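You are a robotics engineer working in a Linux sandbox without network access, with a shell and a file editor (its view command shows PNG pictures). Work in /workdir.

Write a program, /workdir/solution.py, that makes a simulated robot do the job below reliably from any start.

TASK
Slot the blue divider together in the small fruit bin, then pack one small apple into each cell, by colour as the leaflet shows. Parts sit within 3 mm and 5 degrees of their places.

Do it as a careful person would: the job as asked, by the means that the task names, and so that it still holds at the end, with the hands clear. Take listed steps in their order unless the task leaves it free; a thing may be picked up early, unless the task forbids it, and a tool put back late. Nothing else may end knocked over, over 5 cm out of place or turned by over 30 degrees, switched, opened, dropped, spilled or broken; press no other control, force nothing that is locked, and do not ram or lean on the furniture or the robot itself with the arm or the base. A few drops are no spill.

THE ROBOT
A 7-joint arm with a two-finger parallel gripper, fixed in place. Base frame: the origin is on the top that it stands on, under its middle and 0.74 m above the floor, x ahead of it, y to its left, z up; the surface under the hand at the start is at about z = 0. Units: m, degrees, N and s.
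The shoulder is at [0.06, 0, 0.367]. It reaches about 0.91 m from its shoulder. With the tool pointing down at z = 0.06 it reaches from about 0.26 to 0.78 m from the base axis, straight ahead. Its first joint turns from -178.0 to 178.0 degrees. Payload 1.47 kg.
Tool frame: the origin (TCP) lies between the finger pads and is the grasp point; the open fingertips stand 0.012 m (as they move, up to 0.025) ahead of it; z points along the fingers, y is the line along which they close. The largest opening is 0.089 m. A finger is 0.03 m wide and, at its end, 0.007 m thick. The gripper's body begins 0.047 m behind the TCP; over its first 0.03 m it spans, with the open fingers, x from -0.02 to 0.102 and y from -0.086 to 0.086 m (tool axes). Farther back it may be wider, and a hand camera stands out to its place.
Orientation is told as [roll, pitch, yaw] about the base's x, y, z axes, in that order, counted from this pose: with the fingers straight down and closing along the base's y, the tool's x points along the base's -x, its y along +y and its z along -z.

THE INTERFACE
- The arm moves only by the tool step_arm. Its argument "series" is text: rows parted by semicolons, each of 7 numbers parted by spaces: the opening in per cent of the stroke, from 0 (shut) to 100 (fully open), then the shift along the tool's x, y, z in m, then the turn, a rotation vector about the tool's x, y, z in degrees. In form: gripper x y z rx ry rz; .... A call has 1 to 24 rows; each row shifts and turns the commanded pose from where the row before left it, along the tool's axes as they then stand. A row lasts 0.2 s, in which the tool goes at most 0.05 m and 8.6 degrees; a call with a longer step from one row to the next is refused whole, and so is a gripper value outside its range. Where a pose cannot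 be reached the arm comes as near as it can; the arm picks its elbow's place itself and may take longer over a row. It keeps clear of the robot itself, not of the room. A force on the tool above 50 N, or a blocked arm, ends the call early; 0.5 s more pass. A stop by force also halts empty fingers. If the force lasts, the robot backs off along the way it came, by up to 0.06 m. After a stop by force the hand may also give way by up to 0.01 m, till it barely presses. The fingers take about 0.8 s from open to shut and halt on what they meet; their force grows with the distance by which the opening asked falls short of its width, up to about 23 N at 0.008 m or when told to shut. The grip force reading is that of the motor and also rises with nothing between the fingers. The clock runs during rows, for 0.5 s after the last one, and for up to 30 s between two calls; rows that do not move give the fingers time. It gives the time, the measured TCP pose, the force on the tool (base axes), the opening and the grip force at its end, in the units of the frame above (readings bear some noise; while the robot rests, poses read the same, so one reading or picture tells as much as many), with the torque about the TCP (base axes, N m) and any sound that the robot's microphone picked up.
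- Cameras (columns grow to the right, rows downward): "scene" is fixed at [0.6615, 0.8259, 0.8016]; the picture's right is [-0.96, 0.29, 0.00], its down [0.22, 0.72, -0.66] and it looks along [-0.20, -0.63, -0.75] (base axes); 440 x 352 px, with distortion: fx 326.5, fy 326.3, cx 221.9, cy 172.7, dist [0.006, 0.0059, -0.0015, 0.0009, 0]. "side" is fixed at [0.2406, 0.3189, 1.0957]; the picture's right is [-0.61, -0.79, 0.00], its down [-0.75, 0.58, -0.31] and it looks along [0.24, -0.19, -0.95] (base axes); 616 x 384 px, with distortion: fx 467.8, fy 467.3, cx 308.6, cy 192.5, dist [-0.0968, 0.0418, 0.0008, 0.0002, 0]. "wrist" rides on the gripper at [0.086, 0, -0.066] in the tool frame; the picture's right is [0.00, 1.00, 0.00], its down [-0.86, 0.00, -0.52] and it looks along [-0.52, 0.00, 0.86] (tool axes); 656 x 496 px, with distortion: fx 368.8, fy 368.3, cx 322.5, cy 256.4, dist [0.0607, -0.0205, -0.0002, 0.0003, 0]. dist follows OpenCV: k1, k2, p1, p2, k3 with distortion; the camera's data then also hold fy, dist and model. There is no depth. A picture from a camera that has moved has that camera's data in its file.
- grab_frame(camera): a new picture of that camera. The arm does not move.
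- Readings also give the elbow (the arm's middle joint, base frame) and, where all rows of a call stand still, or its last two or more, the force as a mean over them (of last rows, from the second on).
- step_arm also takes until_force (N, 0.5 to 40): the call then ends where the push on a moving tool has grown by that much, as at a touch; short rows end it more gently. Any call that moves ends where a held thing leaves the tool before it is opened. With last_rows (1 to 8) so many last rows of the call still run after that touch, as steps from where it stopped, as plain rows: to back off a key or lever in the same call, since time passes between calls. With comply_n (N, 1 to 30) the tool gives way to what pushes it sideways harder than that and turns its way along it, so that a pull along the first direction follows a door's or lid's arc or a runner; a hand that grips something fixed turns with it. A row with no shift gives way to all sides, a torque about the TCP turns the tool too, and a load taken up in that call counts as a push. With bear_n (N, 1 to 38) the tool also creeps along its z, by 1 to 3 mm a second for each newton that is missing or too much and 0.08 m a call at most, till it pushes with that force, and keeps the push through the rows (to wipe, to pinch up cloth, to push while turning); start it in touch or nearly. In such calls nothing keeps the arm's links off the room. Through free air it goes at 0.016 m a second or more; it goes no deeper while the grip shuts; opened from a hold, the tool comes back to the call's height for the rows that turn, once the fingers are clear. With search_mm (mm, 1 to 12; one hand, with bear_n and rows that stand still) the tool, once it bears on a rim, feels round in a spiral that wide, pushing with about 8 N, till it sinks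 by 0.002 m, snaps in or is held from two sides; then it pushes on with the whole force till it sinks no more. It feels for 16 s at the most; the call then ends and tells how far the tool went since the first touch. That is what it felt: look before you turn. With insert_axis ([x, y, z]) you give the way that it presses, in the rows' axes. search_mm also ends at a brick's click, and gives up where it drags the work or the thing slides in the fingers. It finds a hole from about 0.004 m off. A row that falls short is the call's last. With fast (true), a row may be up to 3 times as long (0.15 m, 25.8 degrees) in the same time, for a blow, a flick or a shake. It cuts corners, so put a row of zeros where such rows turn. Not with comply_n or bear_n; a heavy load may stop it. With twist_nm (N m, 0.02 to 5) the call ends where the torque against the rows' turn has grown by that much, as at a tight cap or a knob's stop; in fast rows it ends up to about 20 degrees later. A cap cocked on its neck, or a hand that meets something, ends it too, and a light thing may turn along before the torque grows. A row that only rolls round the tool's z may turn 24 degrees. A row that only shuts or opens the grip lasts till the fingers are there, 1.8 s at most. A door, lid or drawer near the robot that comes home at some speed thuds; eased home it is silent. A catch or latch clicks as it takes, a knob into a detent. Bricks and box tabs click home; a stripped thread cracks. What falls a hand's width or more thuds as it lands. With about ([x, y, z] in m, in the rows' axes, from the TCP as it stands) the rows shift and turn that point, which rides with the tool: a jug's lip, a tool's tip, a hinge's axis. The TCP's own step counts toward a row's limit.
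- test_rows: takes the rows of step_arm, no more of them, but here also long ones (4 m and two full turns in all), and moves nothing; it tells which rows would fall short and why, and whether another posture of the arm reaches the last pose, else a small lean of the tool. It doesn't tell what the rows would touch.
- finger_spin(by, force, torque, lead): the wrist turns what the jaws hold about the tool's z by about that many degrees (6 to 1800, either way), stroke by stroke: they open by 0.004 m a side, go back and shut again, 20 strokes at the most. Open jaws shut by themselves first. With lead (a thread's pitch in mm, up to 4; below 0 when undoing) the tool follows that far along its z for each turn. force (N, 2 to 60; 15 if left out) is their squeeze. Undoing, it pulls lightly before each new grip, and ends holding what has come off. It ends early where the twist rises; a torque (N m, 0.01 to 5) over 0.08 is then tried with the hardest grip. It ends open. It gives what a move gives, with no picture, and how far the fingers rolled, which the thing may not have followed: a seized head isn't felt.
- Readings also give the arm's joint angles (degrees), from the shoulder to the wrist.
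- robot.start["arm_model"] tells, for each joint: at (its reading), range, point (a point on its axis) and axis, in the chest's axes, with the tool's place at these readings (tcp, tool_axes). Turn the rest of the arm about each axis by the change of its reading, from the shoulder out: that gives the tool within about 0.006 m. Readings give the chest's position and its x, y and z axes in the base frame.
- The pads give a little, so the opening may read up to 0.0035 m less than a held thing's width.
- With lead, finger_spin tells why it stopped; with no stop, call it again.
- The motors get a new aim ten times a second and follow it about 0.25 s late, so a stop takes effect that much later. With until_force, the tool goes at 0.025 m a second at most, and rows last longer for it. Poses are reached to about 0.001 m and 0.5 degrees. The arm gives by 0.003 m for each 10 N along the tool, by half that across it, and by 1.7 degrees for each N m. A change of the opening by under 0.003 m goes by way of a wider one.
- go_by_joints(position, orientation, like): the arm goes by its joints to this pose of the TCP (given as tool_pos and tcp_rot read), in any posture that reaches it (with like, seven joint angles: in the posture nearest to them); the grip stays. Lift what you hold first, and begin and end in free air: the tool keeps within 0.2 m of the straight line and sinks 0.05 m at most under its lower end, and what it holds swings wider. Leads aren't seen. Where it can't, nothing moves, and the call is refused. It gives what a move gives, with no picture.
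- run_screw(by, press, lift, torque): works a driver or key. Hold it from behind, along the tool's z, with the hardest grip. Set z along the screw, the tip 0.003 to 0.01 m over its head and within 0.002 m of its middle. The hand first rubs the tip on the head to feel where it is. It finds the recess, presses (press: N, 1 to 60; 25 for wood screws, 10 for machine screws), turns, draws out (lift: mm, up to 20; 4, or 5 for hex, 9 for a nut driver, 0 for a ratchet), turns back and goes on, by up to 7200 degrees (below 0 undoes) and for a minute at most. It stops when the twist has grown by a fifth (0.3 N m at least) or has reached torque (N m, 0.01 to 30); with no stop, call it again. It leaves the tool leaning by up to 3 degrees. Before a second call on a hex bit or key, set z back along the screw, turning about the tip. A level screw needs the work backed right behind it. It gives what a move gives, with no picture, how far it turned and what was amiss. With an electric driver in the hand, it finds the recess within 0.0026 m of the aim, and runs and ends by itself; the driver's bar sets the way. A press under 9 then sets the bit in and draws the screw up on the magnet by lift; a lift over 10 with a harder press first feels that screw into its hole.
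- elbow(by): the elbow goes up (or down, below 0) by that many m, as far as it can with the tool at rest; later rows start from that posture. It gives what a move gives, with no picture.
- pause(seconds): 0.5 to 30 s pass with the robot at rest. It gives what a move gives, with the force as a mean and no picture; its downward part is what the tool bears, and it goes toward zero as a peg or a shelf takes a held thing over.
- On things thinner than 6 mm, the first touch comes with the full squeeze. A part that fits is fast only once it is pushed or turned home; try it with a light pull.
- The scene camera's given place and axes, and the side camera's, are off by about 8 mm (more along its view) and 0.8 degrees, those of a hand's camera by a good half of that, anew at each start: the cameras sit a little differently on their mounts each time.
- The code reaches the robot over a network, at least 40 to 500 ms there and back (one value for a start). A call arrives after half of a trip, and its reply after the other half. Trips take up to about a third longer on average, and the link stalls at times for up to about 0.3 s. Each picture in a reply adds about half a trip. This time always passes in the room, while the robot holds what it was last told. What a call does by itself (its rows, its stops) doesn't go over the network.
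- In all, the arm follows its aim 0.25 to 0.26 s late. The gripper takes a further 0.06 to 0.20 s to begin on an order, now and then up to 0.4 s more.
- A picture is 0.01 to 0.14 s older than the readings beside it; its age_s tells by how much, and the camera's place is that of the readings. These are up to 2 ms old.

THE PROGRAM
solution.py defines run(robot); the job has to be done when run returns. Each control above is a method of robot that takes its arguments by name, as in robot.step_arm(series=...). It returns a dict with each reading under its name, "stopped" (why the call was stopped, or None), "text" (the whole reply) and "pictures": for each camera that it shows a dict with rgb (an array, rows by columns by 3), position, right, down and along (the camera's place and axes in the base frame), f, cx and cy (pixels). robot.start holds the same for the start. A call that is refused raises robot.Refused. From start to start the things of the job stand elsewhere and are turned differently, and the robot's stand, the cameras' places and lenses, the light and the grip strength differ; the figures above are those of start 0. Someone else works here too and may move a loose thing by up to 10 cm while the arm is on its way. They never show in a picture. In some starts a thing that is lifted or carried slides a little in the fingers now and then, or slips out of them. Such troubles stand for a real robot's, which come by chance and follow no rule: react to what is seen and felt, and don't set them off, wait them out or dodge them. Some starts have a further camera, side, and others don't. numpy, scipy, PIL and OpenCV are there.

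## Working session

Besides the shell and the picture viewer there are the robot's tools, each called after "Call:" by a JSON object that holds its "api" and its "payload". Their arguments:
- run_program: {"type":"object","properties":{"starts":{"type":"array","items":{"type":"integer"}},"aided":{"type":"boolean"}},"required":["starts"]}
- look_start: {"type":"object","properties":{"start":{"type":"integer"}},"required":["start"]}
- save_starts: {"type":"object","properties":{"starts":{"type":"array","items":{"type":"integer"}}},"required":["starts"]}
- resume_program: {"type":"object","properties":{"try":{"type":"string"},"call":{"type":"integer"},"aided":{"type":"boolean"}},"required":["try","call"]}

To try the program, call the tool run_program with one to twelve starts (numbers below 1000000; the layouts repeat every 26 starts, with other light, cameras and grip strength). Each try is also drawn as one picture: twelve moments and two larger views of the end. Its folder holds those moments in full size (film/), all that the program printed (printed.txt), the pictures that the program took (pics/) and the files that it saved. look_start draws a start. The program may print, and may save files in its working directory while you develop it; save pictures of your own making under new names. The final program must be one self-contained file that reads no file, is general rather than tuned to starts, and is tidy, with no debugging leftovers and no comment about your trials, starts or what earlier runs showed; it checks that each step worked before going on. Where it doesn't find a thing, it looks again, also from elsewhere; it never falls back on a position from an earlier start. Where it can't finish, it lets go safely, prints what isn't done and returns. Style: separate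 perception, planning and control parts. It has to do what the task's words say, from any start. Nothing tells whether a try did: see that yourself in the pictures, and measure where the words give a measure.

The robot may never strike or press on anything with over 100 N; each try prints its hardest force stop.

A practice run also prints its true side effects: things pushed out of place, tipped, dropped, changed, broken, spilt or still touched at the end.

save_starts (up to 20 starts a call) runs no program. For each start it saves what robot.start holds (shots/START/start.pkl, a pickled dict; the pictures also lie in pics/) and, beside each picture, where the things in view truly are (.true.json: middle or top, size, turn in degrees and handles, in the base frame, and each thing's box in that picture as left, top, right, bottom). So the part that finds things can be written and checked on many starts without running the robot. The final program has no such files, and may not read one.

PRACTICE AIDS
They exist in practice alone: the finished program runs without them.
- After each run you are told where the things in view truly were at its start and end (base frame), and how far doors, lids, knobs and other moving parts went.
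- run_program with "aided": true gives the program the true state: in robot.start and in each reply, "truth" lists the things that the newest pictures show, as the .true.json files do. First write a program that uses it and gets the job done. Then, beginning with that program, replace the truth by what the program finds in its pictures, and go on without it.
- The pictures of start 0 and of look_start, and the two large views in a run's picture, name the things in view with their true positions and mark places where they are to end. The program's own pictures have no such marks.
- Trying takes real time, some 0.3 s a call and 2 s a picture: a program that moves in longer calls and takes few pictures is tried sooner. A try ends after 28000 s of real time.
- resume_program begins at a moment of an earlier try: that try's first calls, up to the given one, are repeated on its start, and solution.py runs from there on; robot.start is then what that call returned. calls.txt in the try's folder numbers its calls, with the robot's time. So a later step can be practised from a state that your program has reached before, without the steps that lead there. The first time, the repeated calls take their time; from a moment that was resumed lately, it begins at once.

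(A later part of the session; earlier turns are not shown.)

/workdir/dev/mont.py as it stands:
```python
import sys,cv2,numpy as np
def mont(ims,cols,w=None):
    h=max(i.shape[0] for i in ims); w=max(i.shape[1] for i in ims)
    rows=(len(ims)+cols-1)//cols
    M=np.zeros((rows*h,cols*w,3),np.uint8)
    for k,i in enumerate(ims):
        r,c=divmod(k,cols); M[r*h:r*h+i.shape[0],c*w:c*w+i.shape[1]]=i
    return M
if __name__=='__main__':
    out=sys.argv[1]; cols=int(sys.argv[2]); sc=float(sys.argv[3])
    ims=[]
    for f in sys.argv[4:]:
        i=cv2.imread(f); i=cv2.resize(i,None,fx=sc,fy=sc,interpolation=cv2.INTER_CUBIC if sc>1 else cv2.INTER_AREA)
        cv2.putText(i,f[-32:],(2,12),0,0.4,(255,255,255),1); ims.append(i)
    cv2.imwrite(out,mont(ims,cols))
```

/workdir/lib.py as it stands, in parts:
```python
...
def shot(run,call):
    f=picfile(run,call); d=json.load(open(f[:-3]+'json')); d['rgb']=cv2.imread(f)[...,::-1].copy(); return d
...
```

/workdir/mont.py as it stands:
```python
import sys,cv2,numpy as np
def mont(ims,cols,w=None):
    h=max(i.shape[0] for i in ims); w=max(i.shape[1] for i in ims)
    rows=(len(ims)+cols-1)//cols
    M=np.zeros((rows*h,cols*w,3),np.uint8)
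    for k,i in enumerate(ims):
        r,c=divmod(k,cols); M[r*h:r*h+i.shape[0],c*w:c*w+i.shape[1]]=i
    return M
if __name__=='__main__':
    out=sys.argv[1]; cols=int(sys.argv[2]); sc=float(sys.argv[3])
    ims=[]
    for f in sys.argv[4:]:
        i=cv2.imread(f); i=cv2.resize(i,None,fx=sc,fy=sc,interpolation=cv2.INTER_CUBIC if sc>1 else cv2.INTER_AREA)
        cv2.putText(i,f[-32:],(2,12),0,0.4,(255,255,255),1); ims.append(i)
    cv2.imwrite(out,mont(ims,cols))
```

```bash
cd /workdir && cat dig.sh; for s in 52033 52037 52048 52050; do echo == $s; cut -c1-230 runs/021_start$s/log.txt | grep -v thread | head -60; done
```

```text
#!/bin/bash
for d in runs/$1*; do echo "== $d"; grep -E "SETBACK|STOP|TEXT|NOT THERE|Traceback|Error|SLID|LOST|!!" $d/log.txt | cut -c1-${2:-190}; done
== 52033
[3 5s]   joints [ 23.2937  -0.2724 -22.4067  -0.1455  -2.1442  -0.6874   1.7416] True
[7 14s]   joints [-17.9743  -0.4926  17.5624  -0.0085   2.7915   0.8606  -1.6674] False
[9 17s]   joints [-37.3726  -0.9293  36.2091  -0.0079   3.4792  -1.2065  -2.8403] True
[12 21s]   joints [-4.654  -0.4513  4.2842  0.2617  1.8627 -0.5715 -1.7157] False
[14 23s]   joints [-4.5584  0.2647  5.0154 -0.4763 -1.3792  0.6783  0.8177] False
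[16 25s]   joints [-2.9968  0.3607  2.6     0.0611 -0.5874 -0.6206 -0.0652] False
[19 31s]   joints [-10.7949  -0.1387  10.6999   0.1604  -0.9874  -0.0205   0.9364] False
[21 33s]   joints [-2.0358 -0.0282  2.3848  0.1075 -0.9054 -0.411   0.7668] False
[23 35s]   joints [-0.9388 -0.1376  0.9143  0.0459  0.2469 -0.0686 -0.0987] False
[24 35s] bin [0.3618 0.2788 0.0001] 1.6503040642887752 [ 0.0006  0.0017  0.0007  0.2131 -0.2724 -0.1551] leaflet [0.3648 0.6079 0.    ] ryrygyryr ['red', 'yellow', 'green']
[25 38s]   joints [-2.2438  0.3967  2.2205 -0.69   -0.2886  0.4402  0.2389] False
[26 38s] bin moved [-0.085  -0.0492  0.    ] -0.01
[27 41s]   joints [-27.8316  -0.8314  26.5131  -0.1356   3.9859   1.0946  -3.9152] True
[29 43s] strips [('long', array([-0.0281,  0.3557,  0.03  ]), 63.2, 4), ('short', array([0.0207, 0.3309, 0.0301]), 63.2, 1)]
[36 56s] gripped strip 0.0024 [ 0.8308  0.     20.129 ] polar [103.7613   0.3657   0.0507  40.5338   0.       0.    ]
[37 56s]   truth in hand [0.0002 0.0001 0.0201] tilt 1
[39 59s]   truth in hand [ 0.0008 -0.0001  0.0195] tilt 0
[41 62s]   truth in hand [ 0.0004 -0.      0.0205] tilt 0
[55 88s] inserted [ 0.0826  0.12   -0.0173  0.      0.     -0.0642]
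[56 88s]   truth in hand [0.0009 0.0006 0.0202] tilt 0
[59 93s]   joints [-6.2808  0.7382  6.3289 -0.1067  3.6801 -1.4375 -2.465 ] False
[60 93s] bin moved [0.223  0.2002 0.    ] 0.01
[63 102s] pressed 0.0 -0.4
[65 106s]   joints [-5.741   0.647   5.8018 -0.1022  3.8268  0.3358 -2.8818] False
[66 106s] strips [('short', array([0.0217, 0.3305, 0.03  ]), 63.2, -2)]
[67 108s]   joints [ 4.8625 -0.1277 -3.2371  0.1812 -2.5071 -1.5614  2.81  ] False
[68 108s] strips [('short', array([0.0205, 0.3314, 0.03  ]), -116.8, -2), ('short', array([0.0752, 0.3185, 0.0301]), -116.8, 1)]
[69 111s]   joints [-11.0365   0.0345  12.1157   0.5721  -3.4038  -0.5669   2.3922] False
[70 111s] strips []
[71 114s]   joints [-9.8045  0.2252  7.3099 -0.4671  7.4048  1.7926 -6.7003] False
[73 116s]   joints [ 0.1364  0.2489 -0.0416 -0.0883 -0.176   0.2563  0.1909] False
[74 116s] strips [('short', array([0.0203, 0.3314, 0.03  ]), -116.9, -2)]
[75 118s]   joints [ 1.6437 -0.0956 -1.3065 -0.391  -1.2484  0.0402  1.6064] False
[76 118s] strips [('short', array([0.0202, 0.3318, 0.03  ]), -116.8, -2)]
[77 121s]   joints [-7.6111  0.8727  8.5191 -0.8227 -2.5014  0.0876  1.812 ] False
[78 121s] strips []
[80 124s]   joints [-6.8297 -0.5982  7.4915  0.0402  9.8883  1.0881 -7.4917] False
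[81 124s] strips [('short', array([0.0203, 0.3314, 0.03  ]), -116.9, -2)]
[82 126s]   joints [-7.3602 -0.8787  5.93   -0.2017  7.8185  1.7301 -6.3349] False
[83 126s] strips [('short', array([0.0202, 0.332 , 0.03  ]), -116.9, -3)]
[84 129s]   joints [-9.1305  0.5214 10.3182  0.058  -3.0414 -0.4531  2.4708] False
[85 129s] strips []
[87 136s]   joints [-10.4654   3.229   29.8961  -2.6032 -34.1389   4.5825  10.4571] True
[89 137s] strips []
[90 140s]   TEXT ["out of reach, approached as far as the arm can: row 6 (row 6: the arm would meet the robot's body; short by 0.01 m and 3.0 degrees)"]
[90 140s]   joints [-25.5319  12.4696  54.4673  -4.7829 -60.2982  13.7477  24.4223] True
[91 141s]   TEXT ["out of reach, approached as far as the arm can: row 1 (row 1: the arm would meet the robot's body; short by 0.011 m and 3.0 degrees)"]
[92 141s] strips []
[93 142s]   TEXT ["out of reach, approached as far as the arm can: row 1 (row 1: the arm would meet the robot's body; short by 0.007 m and 7.0 degrees)"]
[93 142s]   joints [-27.7783   1.0469  54.2367  13.3656 -61.924    7.1195 -32.7782] True
[94 143s]   TEXT ["out of reach, approached as far as the arm can: row 1 (row 1: the arm would meet the robot's body; short by 0.008 m and 7.0 degrees)"]
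[95 143s] strips []
[98 158s]   joints [-53.303    2.657   56.279    0.0122  -4.5545  -1.0033   4.1493] True
[101 163s]   joints [-22.599    0.6057  24.0238  -0.1205  -2.4088  -0.5816   1.6975] True
[104 166s]   joints [-18.4636   0.5505  18.8657  -0.078   -1.0817  -0.3234   0.9984] False
[105 166s] strips []
[106 168s]   joints [-27.1487  -0.2955  26.3766  -0.3191   1.8467   0.4374  -1.527 ] True
[108 169s] strips [('short', array([0.0206, 0.3312, 0.03  ]), 63.2, 2)]
[109 174s]   joints [ 1.1418  0.0382 -1.2297  0.0938  0.1363  0.0749 -0.1966] False
[110 174s] strips []
== 52037
[3 6s]   joints [ 14.2804  -0.3957 -13.4966   0.1991  -1.9954  -0.6672   1.8022] False
[6 16s]   joints [-13.018   -0.1632  12.4041  -0.5894   3.0375   2.2041  -1.8125] False
[8 20s]   joints [-38.5248  -1.4454  37.0969   0.0881   4.1607  -1.1997  -3.4768] True
[11 25s]   joints [-4.3921 -0.5134  4.2998  0.6144  1.4738 -0.7975 -1.1799] False
[13 28s]   joints [-4.3185  0.3672  5.0526 -0.3233 -1.8446  0.5739  1.3068] False
[15 31s]   joints [-2.8087 -0.1641  2.8992  0.0425 -1.2058  0.023   0.842 ] False
[18 39s]   joints [-12.3272   0.1366  12.1995  -0.0583  -1.4058   0.0232   1.0238] False
[20 42s]   joints [-3.0098  0.3737  3.5472 -0.4307 -1.2673  0.0831  0.7662] False
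[22 46s]   joints [-2.2475  0.1997  2.1974 -0.1944  0.9015  0.209  -0.8558] False
[23 46s] bin [0.3568 0.2857 0.0004] 5.759843465573856 [ 0.0017  0.0001  0.0028 -0.2304 -0.1555 -0.12  ] leaflet [0.3607 0.5658 0.    ] ryrygyryr ['red', 'yellow', 'green']
[24 50s]   joints [-3.7484 -0.2319  3.7048  0.1678 -0.0323  0.0533  0.0199] False
[25 50s] bin moved [-0.2307  0.07    0.    ] 0.0
[26 54s]   joints [-27.5513  -1.4621  25.9192  -0.3648   5.5047   2.3306  -5.2134] True
[28 55s] strips []
[29 58s]   joints [-5.0023  0.2252  4.7152 -0.1602  0.7573  0.5771 -0.5427] False
[30 58s] strips []
[31 64s]   joints [-3.7116  0.3074  4.1439 -0.3417 -0.9933  0.2565  0.5606] False
[32 64s] strips []
[33 69s]   joints [-1.3151 -0.0858  1.2483  0.1426  1.5731  0.2702 -1.1964] False
[34 69s] strips []
[35 72s]   joints [ 3.8103 -0.6158 -3.1829  0.3625 -3.145  -0.9311  3.061 ] False
[36 72s] strips []
[37 75s]   joints [ 5.3162  0.214  -6.5292 -0.1653  2.0341  0.5668 -1.7907] False
[38 75s] strips []
[40 80s]   joints [ 7.9976 -0.9779 -7.5769  0.4857 -6.2139 -1.616   5.2541] False
[41 80s] strips []
[42 83s]   joints [ 9.7934 -0.4432 -7.8472 -0.018  -5.6147 -1.5703  5.2922] False
[43 83s] strips []
[44 87s]   joints [-0.8364  0.0511  1.0228  0.0596 -0.3082 -0.1758  0.2398] False
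[45 87s] strips []
[47 92s]   joints [ 4.9579 -0.4311 -4.822   0.44   -5.716  -1.5389  4.6297] False
[48 92s] strips []
[49 95s]   joints [ 7.4388 -0.9431 -5.9217  0.4297 -6.1914 -1.4781  5.3609] False
[50 95s] strips []
[51 99s]   joints [ 12.2593   0.8249 -14.8381  -0.417    5.1643   1.855   -4.0271] False
[52 99s] strips []
[53 105s]   joints [ 50.9342 -11.2893 -42.1037   0.6513 -28.3569  -3.632   23.405 ] True
[56 111s]   joints [-20.1794  -0.8446  17.3095  -0.7107   6.9793   2.9763  -5.5607] True
[59 117s]   joints [-16.6458  -0.9332  15.1755  -0.6094   8.471    4.3502  -7.5003] False
[60 117s] strips []
[61 120s]   joints [-18.0234  -0.8593  15.0524  -0.6939   7.0873   3.8088  -6.8721] False
[62 120s] strips []
[63 125s]   joints [-25.5083   2.2272  28.7296  -0.1288  -8.0035  -0.0676   6.3787] True
[65 127s] strips [('short', array([0.0658, 0.3082, 0.0304]), 85.7, 3)]
[66 131s]   joints [-5.0985 -0.4556  4.4238  0.2     4.3351  0.2514 -3.3695] False
[68 134s]   joints [  8.3621  -1.1519  -8.8116   0.5938 -10.0464  -1.6876   7.6696] False
[69 134s] strips []
[70 137s]   joints [ 13.9194  -2.1501 -10.8875   0.6655 -12.2878  -2.3267  11.0699] False
[71 137s] strips []
[72 140s]   joints [ 19.6428   2.162  -24.0355  -0.6328   8.4675   2.8756  -6.664 ] True
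[74 142s] strips [('short', array([0.0666, 0.3106, 0.0304]), 86.1, 0)]
[76 151s]   joints [ 52.5192 -12.3214 -43.3016   0.5877 -30.1421  -3.2875  25.0755] True
[79 157s]   joints [ 23.9997  -1.8903 -20.7839   0.4397  -9.0044  -2.4246   7.3765] True
[82 163s]   joints [-1.3418 -0.1509  2.5903  0.3901 -1.8942 -0.56    0.6398] False
[84 167s]   joints [-6.9261  1.0397 12.0811 -0.4478 -7.6259 -0.8034  3.194 ] False
[86 171s]   joints [-10.0344   1.4612  20.3163   0.6157 -14.089   -1.8747   5.5641] True
[89 176s]   joints [-4.313   1.209  10.9883 -1.1595 -8.3927 -0.6207  2.9195] False
[91 180s]   joints [-10.7005   0.5197  15.9976   0.9875  -8.8231  -1.8641   4.5017] False
[93 184s]   joints [-16.9003   2.3617  27.5041   0.5913 -16.6889  -2.0311   8.1762] True
[96 190s]   joints [-9.0797 -0.3005  8.5109  0.2263  3.6127  1.0404 -3.1474] False
== 52048
[3 5s]   joints [ 20.7317  -0.7645 -19.3621   0.3519  -3.371   -1.3591   2.7199] True
[7 15s]   joints [-17.4763  -0.1518  16.9428  -0.2812   2.5374   1.0028  -1.5794] False
[9 18s]   joints [-40.5483  -1.0246  39.4431  -0.0102   2.848   -0.8893  -2.4938] True
[12 22s]   joints [ 0.1333  0.0526  0.0974  0.0544 -0.2169  0.1414  0.1474] False
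[14 24s]   joints [-0.6171  0.0648  0.7406 -0.1142 -0.4582  0.2919  0.27  ] False
[16 26s]   joints [ 0.4035 -0.0933 -0.5001  0.1546 -0.0945 -0.2632 -0.2096] False
[19 32s]   joints [-12.1791  -0.0932  12.1      0.2545  -1.9945  -0.1632   1.5078] False
[21 34s]   joints [-4.0561 -0.1317  4.7597  0.5748 -1.7358 -0.8012  0.9328] False
[23 36s]   joints [-3.8117  0.2573  3.5015 -0.2554  1.5264  0.5477 -1.2505] False
[24 36s] bin [0.3238 0.3293 0.0001] 80.03049793605298 [-0.0008 -0.002  -0.0034 -0.1624  0.0341  0.2461] leaflet [0.3572 0.6104 0.    ] ryrygyryr ['red', 'yellow', 'green']
[25 39s]   joints [-5.2147  0.1218  5.4734 -0.3013 -0.4199 -0.1364  0.4085] False
[26 39s] bin moved [-0.1348  0.022   0.    ] -0.01
[27 42s]   joints [-26.7284  -1.0004  25.2928  -0.3023   4.3413   1.7004  -4.0339] True
[29 43s] strips [('short', array([-0.0406,  0.3259,  0.0301]), 80.4, 1)]
[30 45s]   joints [-3.5852  0.0479  3.1925 -0.055   0.4955  0.1679 -0.938 ] False
[31 45s] strips [('short', array([-0.0406,  0.3263,  0.0301]), 80.4, 2)]
[32 50s]   joints [-6.5314  0.2761  7.2345 -0.0857 -1.7935 -0.266   1.5132] False
[33 50s] strips [('short', array([0.0672, 0.3107, 0.0301]), -99.3, 0)]
[34 53s]   joints [ 0.6936 -0.0148 -0.9576  0.0738 -0.8067 -0.3158  0.4165] False
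[35 53s] strips [('short', array([-0.0401,  0.3274,  0.0301]), 80.3, 0)]
[36 55s]   joints [ 4.2389 -0.354  -2.922   0.1257 -3.4876 -0.9859  3.4257] False
[37 55s] strips [('short', array([-0.0398,  0.3268,  0.0301]), 80.4, 1)]
[38 58s]   joints [  8.84     0.5384 -10.6458  -0.0953   3.7422   1.1334  -2.9883] False
[39 58s] strips [('short', array([0.0675, 0.3106, 0.0301]), 80.8, 0)]
[41 60s]   joints [ 8.6578 -0.7746 -8.6456  0.4318 -6.4982 -1.9145  4.8477] False
[42 60s] strips []
[43 62s]   joints [11.664  -0.8258 -9.7502  0.3259 -6.5073 -2.1851  5.7262] False
[44 62s] strips [('short', array([-0.0405,  0.3268,  0.0301]), 80.5, 2)]
[45 66s]   joints [ 0.651   0.191  -0.4872 -0.4398 -0.1084  0.2862 -0.0117] False
[46 66s] strips []
[48 69s]   joints [ 3.9642 -0.4724 -4.0316  0.2099 -4.4659 -0.7823  3.3934] False
[49 69s] strips []
[50 71s]   joints [ 8.4656 -1.0177 -6.6926  0.2353 -6.9948 -1.337   6.3537] False
[51 71s] strips [('short', array([-0.0401,  0.3274,  0.0301]), 80.4, 0)]
[52 74s]   joints [ 12.8828   1.1944 -15.6759  -0.6377   5.5746   1.817   -4.46  ] False
[53 74s] strips []
[54 79s]   joints [ 50.3814 -11.1868 -41.4957   0.7427 -28.5937  -3.4573  23.6534] True
[57 84s]   joints [-18.482   -1.1295  15.6248  -0.5355   6.2388   3.1101  -5.3838] False
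[59 87s]   joints [-34.3957  -4.6368  30.6111  -1.5946  17.2825  10.1511 -14.9879] True
[61 88s] strips []
[62 90s]   joints [-1.1132 -0.0538  0.913  -0.0621  0.4602  0.1695 -0.1865] False
[63 90s] strips [('short', array([-0.041 ,  0.3266,  0.0301]), 80.5, 3)]
[64 94s]   joints [-9.8869  0.2301 11.1333  0.0788 -2.8942 -0.2839  2.3069] False
[65 94s] strips [('short', array([0.0668, 0.309 , 0.0301]), -99.4, 0)]
[66 97s]   joints [-11.6486  -0.5149   9.8169  -0.2355   9.82     1.0532  -7.8535] False
[68 99s]   joints [ 3.5978 -0.2857 -3.5347  0.1569 -4.0179 -0.8767  3.3166] False
[69 99s] strips []
[70 101s]   joints [ 8.3386 -0.8754 -6.9199  0.4955 -7.0065 -1.548   6.1755] False
[71 101s] strips [('short', array([-0.04  ,  0.3274,  0.0301]), 80.4, 1)]
[72 104s]   joints [ 11.3122   0.7435 -13.5712  -0.6079   4.8216   1.5133  -3.6703] False
[73 104s] strips []
[75 111s]   joints [ 60.193  -17.4341 -48.2963   0.585  -37.9018  -2.2763  31.6183] True
[78 116s]   joints [ 22.2725  -1.6489 -19.3812   0.3767  -8.3846  -2.4307   7.0921] True
[81 120s]   joints [-1.4486  0.1446  2.695   0.0258 -1.7859 -0.3258  0.681 ] False
[83 122s]   joints [-6.8276  0.1584 12.0896  0.9808 -7.628  -1.4555  3.3807] False
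[85 125s]   joints [-10.2198   1.473   20.5092   0.4092 -13.9913  -1.4554   5.6073] True
[88 129s]   joints [-4.4932  0.364  10.7868  0.1952 -7.9    -1.0222  3.0423] False
[90 132s]   joints [-12.492    1.2782  18.5997   0.1982 -10.3243  -1.5438   5.3299] False
[92 135s]   joints [-24.2084   1.597   26.8159   0.5035  -9.0213  -2.244    5.5197] True
[94 136s] strips []
== 52050
[3 6s]   joints [-14.5496   0.0301  14.3158  -0.2351   0.7387  -0.1301  -0.5936] False
[6 15s]   joints [ 3.4377 -0.1965 -3.3709  0.1499 -0.9412  0.209   0.6488] False
[8 19s]   joints [ 19.6381  -0.0698 -19.541    0.1147  -0.1096  -0.0661  -0.0579] False
[10 21s]   joints [ 10.6385   0.3498 -12.5531  -0.2708   4.7475   1.6509  -2.917 ] False
[12 24s]   joints [ 14.1007  -0.7444 -13.0724   0.5322  -4.4578  -1.9348   4.1183] False
[14 27s]   joints [ 2.9471  0.1158 -3.2005  0.1757  1.0041 -0.0796 -0.9413] False
[17 34s]   joints [ 17.7093   0.5153 -17.6005  -0.1236   3.8041   0.2203  -2.6791] False
[19 37s]   joints [ 4.0541  0.0449 -4.2305  0.1425 -1.5368  0.0596  0.9586] False
[21 40s]   joints [ 5.0211  0.1433 -5.8479  0.0393  2.1559 -0.5549 -1.2943] False
[22 40s] bin [ 0.4023 -0.2669 -0.0001] -112.41346599412115 [ 0.0026 -0.0044  0.0062 -0.4436 -0.2436 -0.2636] leaflet [ 0.4602 -0.5882  0.    ] ryrygyryr ['red', 'yellow', 'green']
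[23 43s]   joints [ 6.9282  0.2406 -6.9727 -0.0773  0.6498 -0.2884 -0.4981] False
[24 43s] bin moved [0.1058 0.0447 0.    ] 0.01
[25 47s]   joints [-2.2634 -0.4706  3.3478  0.5935 -2.342   0.1315  1.2347] False
[26 47s] strips [('short', array([ 0.646 , -0.2198,  0.0299]), 71.0, 4), ('short', array([ 0.7501, -0.2558,  0.0299]), 70.9, -3)]
[27 50s]   joints [-0.8078  0.2168  1.7069 -0.327  -1.4553  0.2389  0.2581] False
[28 50s] strips [('short', array([ 0.6462, -0.2202,  0.0299]), 71.1, 2), ('short', array([ 0.7499, -0.256 ,  0.0299]), 70.9, -3)]
[29 54s]   joints [ -3.5157   0.6728  11.6359  -0.7605 -10.1058   1.3031   2.687 ] False
[30 54s] strips [('short', array([ 0.6468, -0.2199,  0.0299]), 71.1, 0), ('long', array([ 0.6978, -0.2374,  0.0299]), 71.0, 0), ('short', array([ 0.7476, -0.2547,  0.0298]), 71.0, 4), ('long', array([ 0.7989, -0.2726,  0.0299]), 7
[37 68s] gripped strip 0.003 [ 0.5495  0.     20.4028] polar [-20.4195   0.6807   0.0506  88.5915   0.       0.    ]
[38 68s]   truth in hand [ 0.001  -0.0004  0.0203] tilt 0
[40 72s]   truth in hand [ 0.0012 -0.0001  0.0204] tilt 0
[42 75s]   truth in hand [ 0.0015 -0.0003  0.0207] tilt 0
[57 107s] inserted [ 0.5992 -0.4686  0.0011 -0.0999 -0.1001  0.1013]
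[58 107s]   truth in hand [ 0.0005 -0.0005  0.0203] tilt 0
[61 114s]   joints [-7.0026 -0.1233  6.5294  0.3609  0.6921 -0.7404 -0.7678] False
[62 114s] bin moved [ 0.0704 -0.0194  0.    ] -0.02
[64 122s] pressed 0.0 -0.2
[66 126s]   joints [-11.5006   0.8932  13.0355  -0.1628  -8.0879  -0.3272   5.0939] False
[67 126s] strips [('long', array([ 0.802 , -0.2732,  0.0298]), -108.9, 6), ('short', array([ 0.6455, -0.2193,  0.0298]), -108.9, -5), ('short', array([ 0.7498, -0.2552,  0.0299]), -109.0, 2)]
[73 141s] gripped strip 0.0035 [ 1.5295  0.     21.1406] polar [-20.233    0.7809   0.0491  88.7079   0.4059 -17.9954]
[74 141s]   truth in hand [ 0.002  -0.0003  0.0201] tilt 16
[76 146s]   truth in hand [0.0018 0.0002 0.0187] tilt 18
[77 149s] SETBACK it slipped out of the fingers
[78 150s]   STOP stopped in row 1: the held thing left the tool; the commanded pose is now the measured one
[79 152s]   joints [ 22.33    -0.0154 -21.9106  -0.3115  -1.643    0.6528   1.2852] True
[81 154s] bin moved [-0.0541  0.0117  0.    ] 0.01
[82 157s]   joints [-0.2047  0.166   0.323  -0.1017  0.0532  0.446   0.0615] False
[83 157s] strips [('short', array([ 0.7492, -0.2562,  0.0297]), 71.2, -8)]
[84 160s]   joints [ 0.6537 -0.1687 -1.1447  0.2497  0.8134 -0.4856 -0.6091] False
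[85 160s] strips [('short', array([ 0.6493, -0.2221,  0.0298]), 71.2, 4), ('short', array([ 0.749 , -0.256 ,  0.0298]), 71.2, -7)]
[86 163s]   joints [-4.6625  0.717   9.852  -1.0482 -7.9491  1.3322  2.9469] False
[87 163s] strips [('short', array([ 0.7501, -0.2564,  0.0296]), 71.3, -10), ('short', array([ 0.6509, -0.2224,  0.0299]), 71.3, 1)]
[88 166s]   joints [-12.6852   0.4072  15.3942   0.0303  -7.705    0.5959   4.6256] False
[90 168s]   joints [-13.215    0.522   14.1824   0.4072  -7.2589  -0.2216   4.3895] False
[91 168s] strips [('short', array([ 0.749 , -0.2561,  0.0298]), 71.2, -7), ('short', array([ 0.6492, -0.2218,  0.0298]), 71.2, 5)]
[92 171s]   joints [-13.1457   0.1631  14.6273  -0.0376  -5.0492   0.3752   3.1421] False
[93 171s] strips [('short', array([ 0.7488, -0.2557,  0.0298]), 71.2, -6), ('short', array([ 0.6494, -0.2217,  0.0298]), 71.2, 4)]
[94 174s]   joints [-3.784  -0.3834 10.1461  0.9568 -8.7142  0.2826  2.9084] False
[95 174s] strips [('short', array([ 0.75  , -0.2564,  0.0296]), 71.3, -10), ('short', array([ 0.6506, -0.2225,  0.0299]), 71.2, 0)]
[97 177s]   joints [-13.4936   1.4098  15.1745  -1.2757  -9.1757   1.3557   5.8243] False
[98 177s] strips [('short', array([ 0.7481, -0.2557,  0.0299]), 71.2, -4), ('short', array([ 0.6484, -0.2216,  0.0297]), 71.2, 7)]
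[99 179s]   joints [-14.0396   0.7484  15.5632  -0.2394  -6.0017   0.2322   4.0274] False
[100 179s] strips [('short', array([ 0.7486, -0.2556,  0.0298]), 71.2, -5), ('short', array([ 0.6493, -0.2217,  0.0299]), 71.1, 4)]
[101 182s]   joints [ -5.5578   0.7596  13.0412  -0.4388 -10.9569   1.2127   4.0092] False
[102 182s] strips [('short', array([ 0.7501, -0.2562,  0.0296]), 71.2, -10), ('short', array([ 0.6509, -0.2221,  0.0299]), 71.2, 0)]
[104 185s]   joints [-16.6281   0.1501  17.2381   0.3054  -6.6623   0.3642   4.4865] False
[105 185s] strips [('short', array([ 0.7504, -0.2562,  0.0295]), 71.2, -12), ('short', array([ 0.6499, -0.2219,  0.0299]), 71.2, 2)]
[106 188s]   joints [-14.9465   0.5826  16.5172   0.1259  -6.425    0.0049   3.8503] False
[107 188s] strips [('short', array([ 0.7485, -0.2557,  0.0298]), 71.2, -5), ('short', array([ 0.649 , -0.2218,  0.0298]), 71.2, 6)]
[108 190s]   joints [ -4.9346   1.0488  13.6453  -1.3397 -11.5407   1.5257   3.4416] False
```

```bash
cd /workdir && cat show.py lib.py src/90_dev.py; ls runs/021_start52037/pics | head -80
```

```text
"""show.py cols scale run:call,call ..."""
import sys,subprocess
from lib import picfile
fs=[picfile(a.split(':')[0],int(c)) for a in sys.argv[3:] for c in a.split(':')[1].split(',')]
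subprocess.run(['python3','/workdir/mont.py','/tmp/m.png',sys.argv[1],sys.argv[2]]+fs)
"""offline helpers"""
import glob,json,cv2,numpy as np,pickle
np.set_printoptions(precision=4,suppress=True,linewidth=200)
src="".join(open(f).read() for f in sorted(glob.glob('/workdir/src/[0-8]*.py')))
def note(*a): print(*a)
exec(compile(src,'sol','exec'),globals())
def pic(run,n,cam='wrist'):
    f=glob.glob(f'/workdir/runs/{run}*/pics/{n:03d}_{cam}.png')[0]
    d=json.load(open(f[:-3]+'json')); d['rgb']=cv2.imread(f)[...,::-1].copy(); return d
def start(s): return pickle.load(open(f'/workdir/shots/{s}/start.pkl','rb'))
def picfile(run,call):
    d=glob.glob(f'/workdir/runs/{run}')[0]
    g=[int(l.split()[0]) for l in open(d+'/calls.txt') if 'grab_frame' in l]
    fs=sorted([f for f in glob.glob(d+'/pics/*.png') if '/000_' not in f],key=lambda f:int(f.split('/')[-1].split('_')[0]))
    g=g[len(g)-len(fs):]
    return fs[max(i for i,c in enumerate(g) if c<=call)]
def shot(run,call):
    f=picfile(run,call); d=json.load(open(f[:-3]+'json')); d['rgb']=cv2.imread(f)[...,::-1].copy(); return d
def mount_of(run):
    l=[l for l in open(f'/workdir/runs/{run}/log.txt') if '] bin [' in l][0]
    import re; p=re.findall(r'\[([^\[\]]*)\]',l); h=float(l.split(']')[2].split('[')[0])
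    return upright(*np.array(p[1].split(),float),h), np.array(p[2].split(),float)
def view(run,call): return View(shot(run,call),mount_of(run)[1])


# ---- development hooks (not part of the final file) ----
np.set_printoptions(precision=4, suppress=True, linewidth=200)
_log = open("log.txt", "w")
_state = {"calls": 0, "t": 0}


def note(*a):
    print("[%d %.0fs]" % (_state["calls"], _state["t"]), *a, file=_log, flush=True)


def _truth_offset(p):
    d = [p - t["centre"] for t in _state.get("truth", []) if t["name"] == "small apple"]
    return 1000 * min(d, key=np.linalg.norm) if d else None


class _Spy:
    def __init__(self, robot):
        self._r = robot; self.start = robot.start; self.Refused = robot.Refused; self._last = robot.start

    def __getattr__(self, name):
        f = getattr(self._r, name)

        def call(**kw):
            r = f(**kw); _state["calls"] += 1
            if "tool_pos" in r:
                self._last = r; _state["t"] = r["time"]
                if r["stopped"] and "as much as was asked" not in r["stopped"]: note("  STOP", r["stopped"][:150])
                extra = [l for l in r["text"].split("\n") if "sound" in l or "short" in l or "hear" in l]
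                if extra: note("  TEXT", extra)
            if "truth" in r: _state["truth"] = r["truth"]
            if name == "grab_frame" and "truth" in r and self._last["gripper_width"] < 0.06:
                P = Pose(np.array(self._last["tool_pos"]), Rotation.from_euler("xyz", self._last["tcp_rot"], degrees=True).as_matrix() @ TOOL_DOWN)
                for t in r["truth"]:
                    if ("apple" in t["name"] or "divider" in t["name"]) and np.linalg.norm(P.local(t["centre"])) < 0.04:
                        note("  truth in hand", P.local(t["centre"]), "tilt", t["tilt"])
            return r
        return call


_run = run


def run(robot):
    import traceback
    try:
        _run(_Spy(robot))
    except Exception:
        note(traceback.format_exc()); print("CRASH", traceback.format_exc()[-600:])
000_scene.json
000_scene.png
000_side.json
000_side.png
000_wrist.json
000_wrist.png
005_wrist.json
005_wrist.png
009_wrist.json
009_wrist.png
013_wrist.json
013_wrist.png
015_wrist.json
015_wrist.png
018_wrist.json
018_wrist.png
020_wrist.json
020_wrist.png
024_wrist.json
024_wrist.png
026_wrist.json
026_wrist.png
029_wrist.json
029_wrist.png
031_wrist.json
031_wrist.png
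035_wrist.json
035_wrist.png
037_wrist.json
037_wrist.png
040_wrist.json
040_wrist.png
042_wrist.json
042_wrist.png
045_wrist.json
045_wrist.png
047_wrist.json
047_wrist.png
048_scene.json
048_scene.png
050_wrist.json
050_wrist.png
053_wrist.json
053_wrist.png
055_wrist.json
055_wrist.png
056_side.json
056_side.png
059_wrist.json
059_wrist.png
062_wrist.json
062_wrist.png
064_wrist.json
064_wrist.png
068_wrist.json
068_wrist.png
072_wrist.json
072_wrist.png
074_wrist.json
074_wrist.png
077_wrist.json
077_wrist.png
081_wrist.json
081_wrist.png
083_wrist.json
083_wrist.png
086_wrist.json
086_wrist.png
088_wrist.json
088_wrist.png
092_wrist.json
092_wrist.png
097_wrist.json
097_wrist.png
100_wrist.json
100_wrist.png
103_wrist.json
103_wrist.png
105_wrist.json
105_wrist.png
```

```bash
cd /workdir && python3 show.py 3 0.8 021_start52037:28,30,32 021_start52033:66,68,70 021_start52048:29,31,33
```

```text
(no output)
```

View /tmp/m.png

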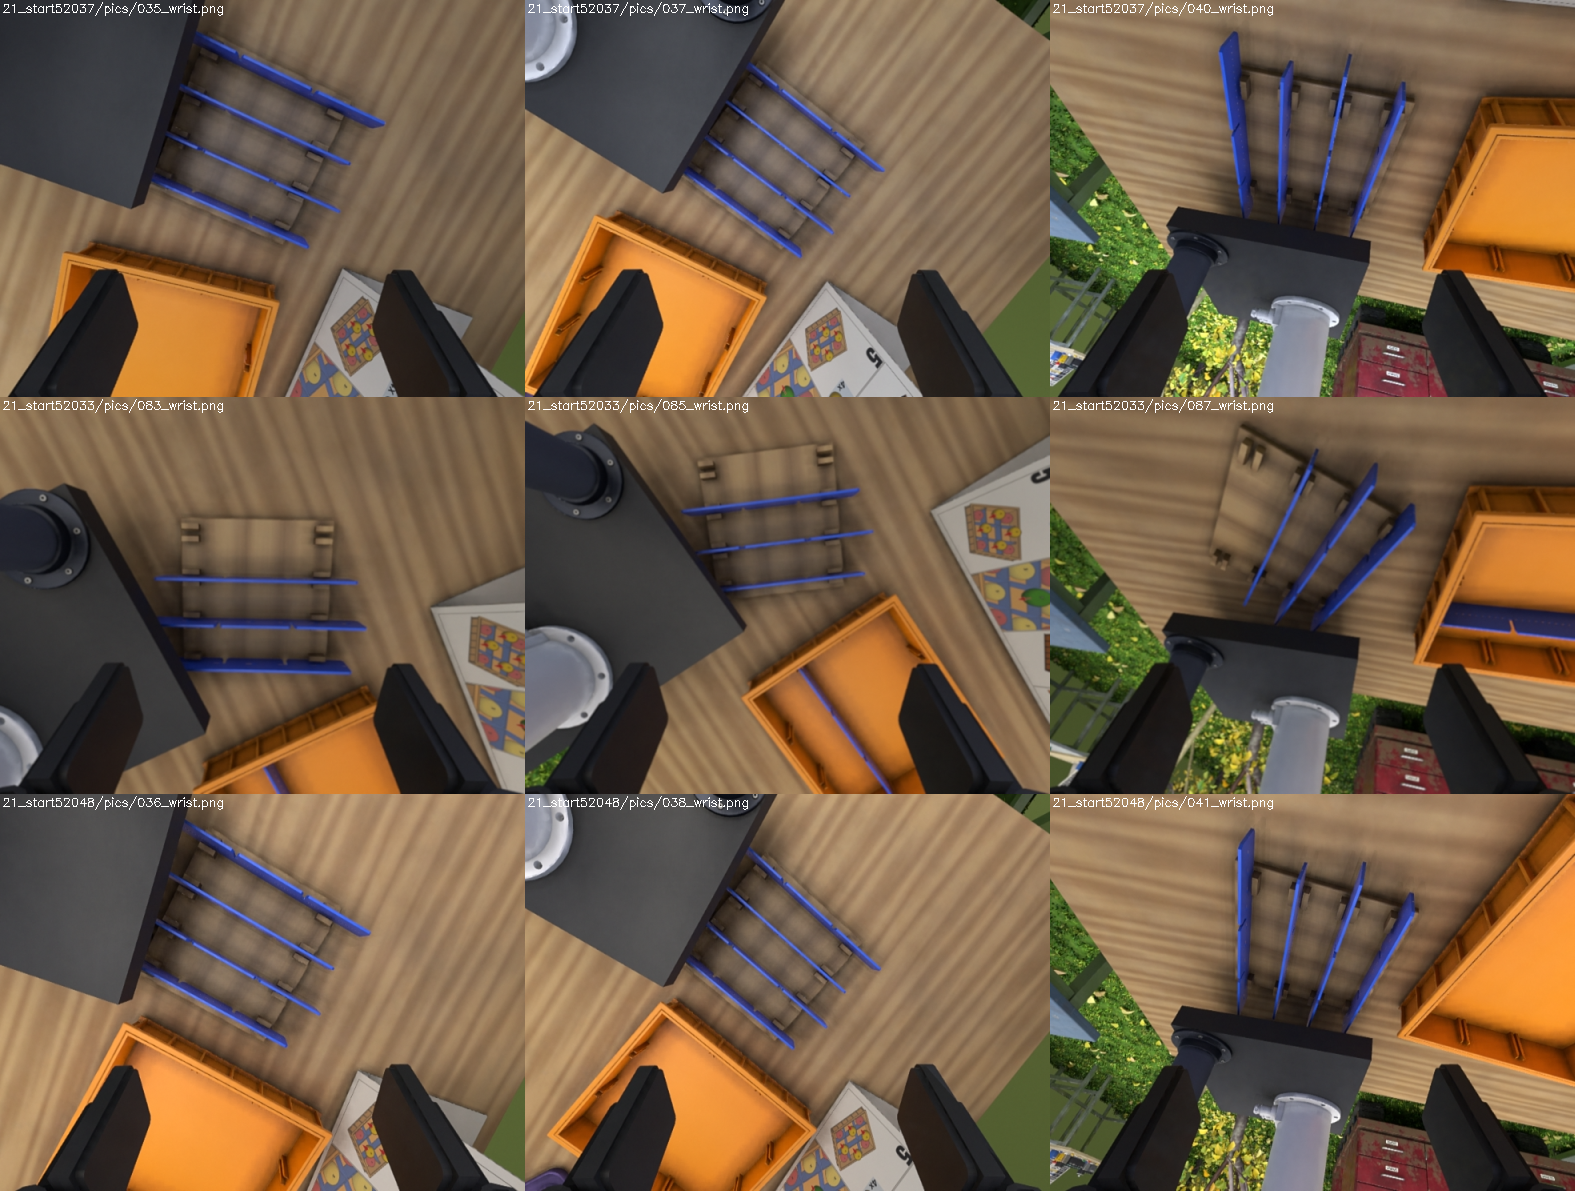

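```bash
cd /workdir && python3 - <<'E'
from lib import *
ims=[]
for run,c,box in (('021_start52037',28,(170,20,490,320)),('021_start52048',29,(160,20,480,320)),('021_start52033',66,(170,100,490,400))):
    im=shot(run,c)['rgb'][box[1]:box[3],box[0]:box[2],::-1]
    ims.append(cv2.resize(im,None,fx=2.0,fy=2.0,interpolation=cv2.INTER_CUBIC))
cv2.imwrite('/tmp/z.png',np.hstack(ims))
E
python3 show.py 3 0.8 021_start52050:67,74,76,81,83,87
```

```text
(no output)
```

View /tmp/z.png

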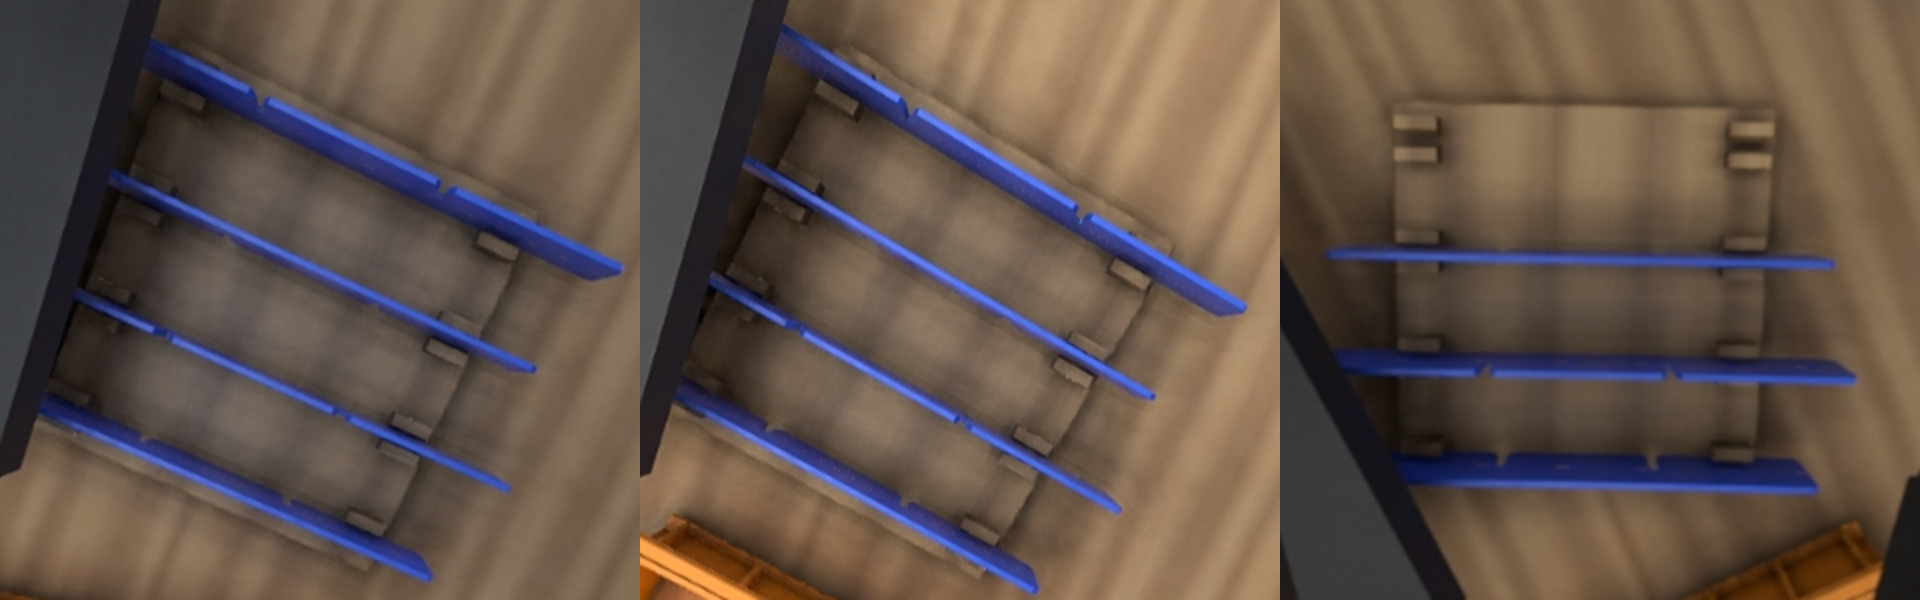

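View /tmp/m.png

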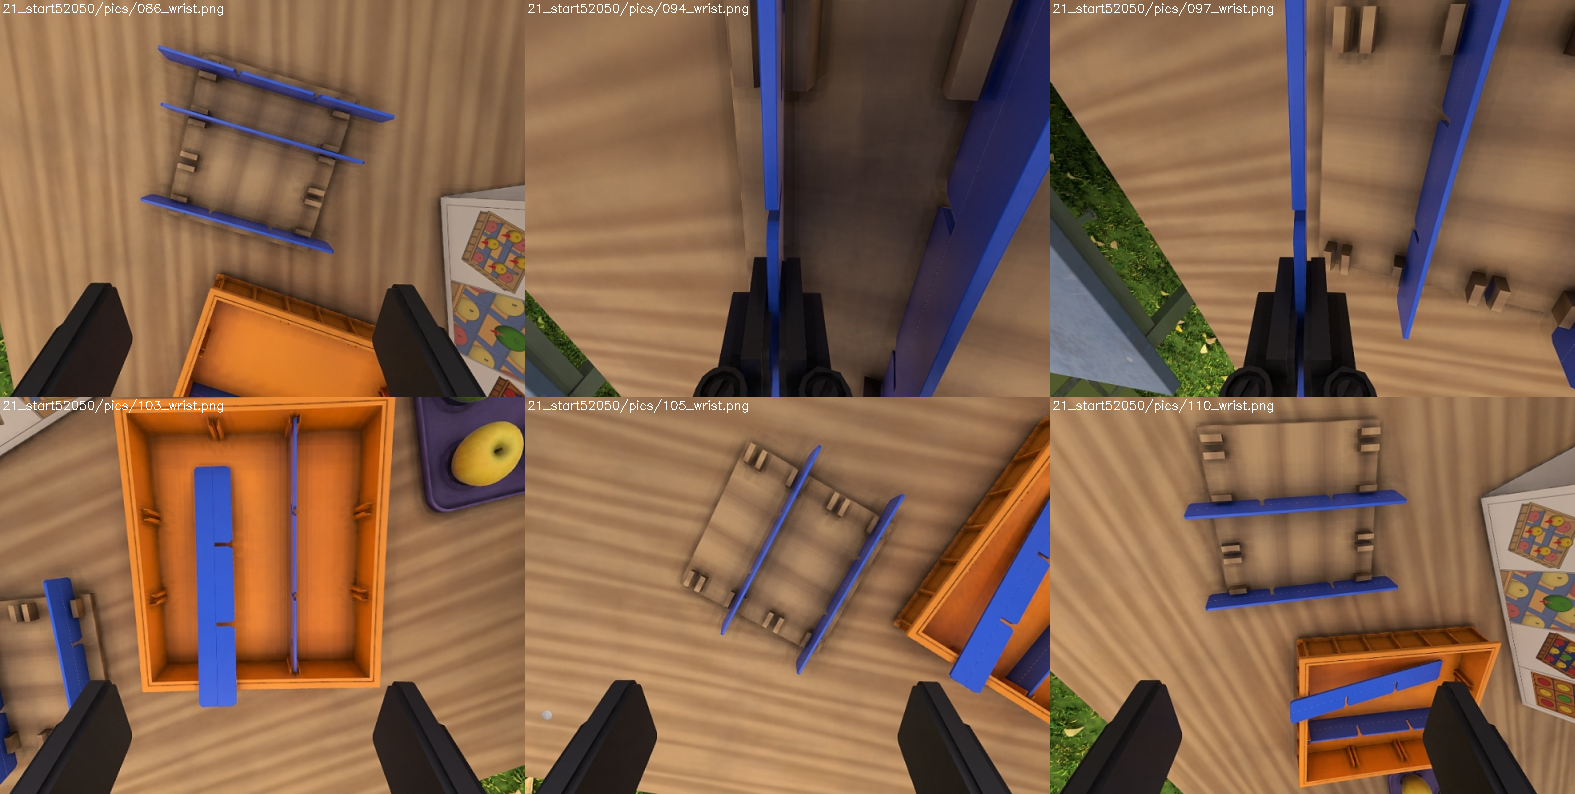

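```bash
cd /workdir && ./dig.sh 021 170; grep -h -B1 -A1 "RELIEF" runs/021*/log.txt | cut -c1-150 | head -30; grep -c RELIEF runs/021*/log.txt
```

```text
== runs/021_start52026
== runs/021_start52033
[90 140s]   TEXT ["out of reach, approached as far as the arm can: row 6 (row 6: the arm would meet the robot's body; short by 0.01 m and 3.0 degrees)"]
[91 141s]   TEXT ["out of reach, approached as far as the arm can: row 1 (row 1: the arm would meet the robot's body; short by 0.011 m and 3.0 degrees)"]
[93 142s]   TEXT ["out of reach, approached as far as the arm can: row 1 (row 1: the arm would meet the robot's body; short by 0.007 m and 7.0 degrees)"]
[94 143s]   TEXT ["out of reach, approached as far as the arm can: row 1 (row 1: the arm would meet the robot's body; short by 0.008 m and 7.0 degrees)"]
== runs/021_start52035
[152 253s]   STOP stopped in row 9: the force on the tool passed its limit at 50 N (the readings are from after the stop); the commanded pose is now the measured one
[152 253s] SETBACK the arm stopped: stopped in row 9: the force on the tool passed its limit at 50 N (the readings are from after the stop); the commanded pose is now the
[375 628s]   TEXT ['out of reach, approached as far as the arm can: row 3 (row 3: joint 1 at its end (1 is at the shoulder); short by 0.004 m and 4.0 degrees)']
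[376 629s]   TEXT ['out of reach, approached as far as the arm can: row 1 (row 1: joint 1 at its end (1 is at the shoulder); short by 0.005 m and 3.0 degrees)']
[377 630s]   TEXT ['out of reach, approached as far as the arm can: row 1 (row 1: joint 1 at its end (1 is at the shoulder); short by 0.006 m and 5.0 degrees)']
[378 631s]   TEXT ['out of reach, approached as far as the arm can: row 1 (row 1: joint 1 at its end (1 is at the shoulder); short by 0.007 m and 6.0 degrees)']
[378 631s] SETBACK the arm fell short of its goal
== runs/021_start52037
== runs/021_start52039
== runs/021_start52040
== runs/021_start52041
== runs/021_start52045
== runs/021_start52046
[191 315s]   STOP stopped in row 2: the arm was blocked (arm near the robot's body); the commanded pose is now the measured one
[192 316s]   STOP stopped in row 1: the arm was blocked (arm near the robot's body); the commanded pose is now the measured one
[192 316s] SETBACK the fingers met something beside the apple
[370 596s]   STOP stopped in row 4: the arm was blocked (arm near the robot's body); the commanded pose is now the measured one
[370 596s] SETBACK the arm stopped: stopped in row 4: the arm was blocked (arm near the robot's body); the commanded pose is now the measured one
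== runs/021_start52048
== runs/021_start52050
[77 149s] SETBACK it slipped out of the fingers
[78 150s]   STOP stopped in row 1: the held thing left the tool; the commanded pose is now the measured one
== runs/021_start52051
[184 305s]   thread 40 [-0.8  0.3 -0.9] [ 0.02 -0.01  0.02] [  0.9   0.2 -39.6  -0.1  -0.    0.1] None
[185 307s]   thread 36 [-3.3  0.7  0.6] [-0.04 -0.06  0.08] [  0.7   0.2 -36.1  -0.1  -0.    0. ] RELIEF [-1.  0.  0.] 0.00
[188 312s]   thread 36 [-0.6 -0.4  0. ] [-0.   -0.07 -0.01] [ -0.5   0.6 -36.4   0.    0.   -0.2] None
--
[46 69s]   thread 48 [0.6 0.5 0. ] [ 0.03  0.04 -0.03] [  0.8   0.1 -48.4   0.1   0.2   0.2] None
[47 71s]   thread 44 [2.2 0.2 3.6] [ 0.02  0.49 -0.04] [ -0.    0.1 -44.9  -0.    1.    0.2] RELIEF [1.5 0.  0. ] 0.00
[50 76s]   thread 44 [-0.   1.1 -0.5] [-0.    0.    0.04] [ -0.1  -0.5 -43.1  -0.3  -0.1  -0. ] None
--
[84 134s]   thread 48 [-0.4  0.2  0. ] [0.01 0.   0.01] [  0.7  -0.4 -48.5  -0.1   0.   -0.2] None
[85 136s]   thread 44 [ 2.3 -0.1  5.1] [0.04 0.53 0.08] [ -0.2  -0.7 -45.6  -0.2   0.8   0.3] RELIEF [1.5 0.  0. ] 0.00
[88 141s]   thread 44 [-0.6  1.   0.8] [ 0.01  0.02 -0.02] [  0.4  -0.1 -43.9  -0.   -0.3  -0.2] None
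--
[90 145s]   thread 36 [-2.5  1.9  0.1] [-0.02 -0.    0.04] [  0.1  -0.1 -36.3   0.1   0.2   0.1] None
[91 147s]   thread 32 [-3.3  0.3  0.3] [-0.02 -0.07  0.  ] [  0.    0.3 -31.5   0.2   0.1   0.2] RELIEF [-1.  0.  0.] 0.00
[94 152s]   thread 32 [-0.   1.3  0.2] [ 0.05  0.01 -0.1 ] [ -0.3  -0.  -32.3  -0.   -0.2  -0.1] None
--
[85 137s]   thread 48 [-0.3 -0.3 -0.3] [ 0.03 -0.08 -0.01] [  5.1  -0.7 -47.8  -0.1  -0.1  -0.2] None
[86 139s]   thread 44 [ 1.8 -1.6 -0.2] [ 0.05 -0.15 -0.01] [  4.8   1.  -43.6  -0.1  -0.3  -0.2] RELIEF [-1.5  0.   0. ] 0.00
[89 145s]   thread 44 [3.  0.2 0.4] [ 0.02 -0.05 -0.01] [  4.6   0.3 -43.9   0.3  -0.   -0. ] RELIEF [1. 0. 0.] 0.00
[92 150s]   thread 44 [-2.3  0.   0.3] [ 0.04 -0.01  0.05] [  5.1  -0.5 -45.    0.2   0.2   0.3] None
[93 152s]   thread 40 [-3.4 -0.8  0.6] [ 0.04 -0.08 -0.01] [  4.4  -0.4 -40.1  -0.2  -0.1  -0.1] RELIEF [-1.  0.  0.] 0.00
[96 158s]   thread 40 [-0.1  0.6  1.7] [ 0.06 -0.1   0.05] [  3.9  -0.3 -40.4  -0.1  -0.1   0.1] None
[97 160s]   thread 36 [0.6 0.1 0.8] [ 0.04 -0.04  0.1 ] [  3.5  -0.1 -36.2   0.    0.   -0. ] None
[98 161s]   thread 32 [2.6 0.2 0.7] [ 0.08 -0.03  0.09] [  2.9  -0.2 -31.   -0.1   0.   -0. ] RELIEF [1. 0. 0.] 0.00
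[101 167s]   thread 32 [ 1.  -1.  -0.2] [ 0.03 -0.03 -0.  ] [  3.7   0.1 -32.6   0.1   0.    0.2] None
runs/021_start52026/log.txt:0
runs/021_start52033/log.txt:0
runs/021_start52035/log.txt:1
runs/021_start52037/log.txt:0
runs/021_start52039/log.txt:3
runs/021_start52040/log.txt:0
runs/021_start52041/log.txt:0
runs/021_start52045/log.txt:0
runs/021_start52046/log.txt:4
runs/021_start52048/log.txt:0
runs/021_start52050/log.txt:0
runs/021_start52051/log.txt:0
```

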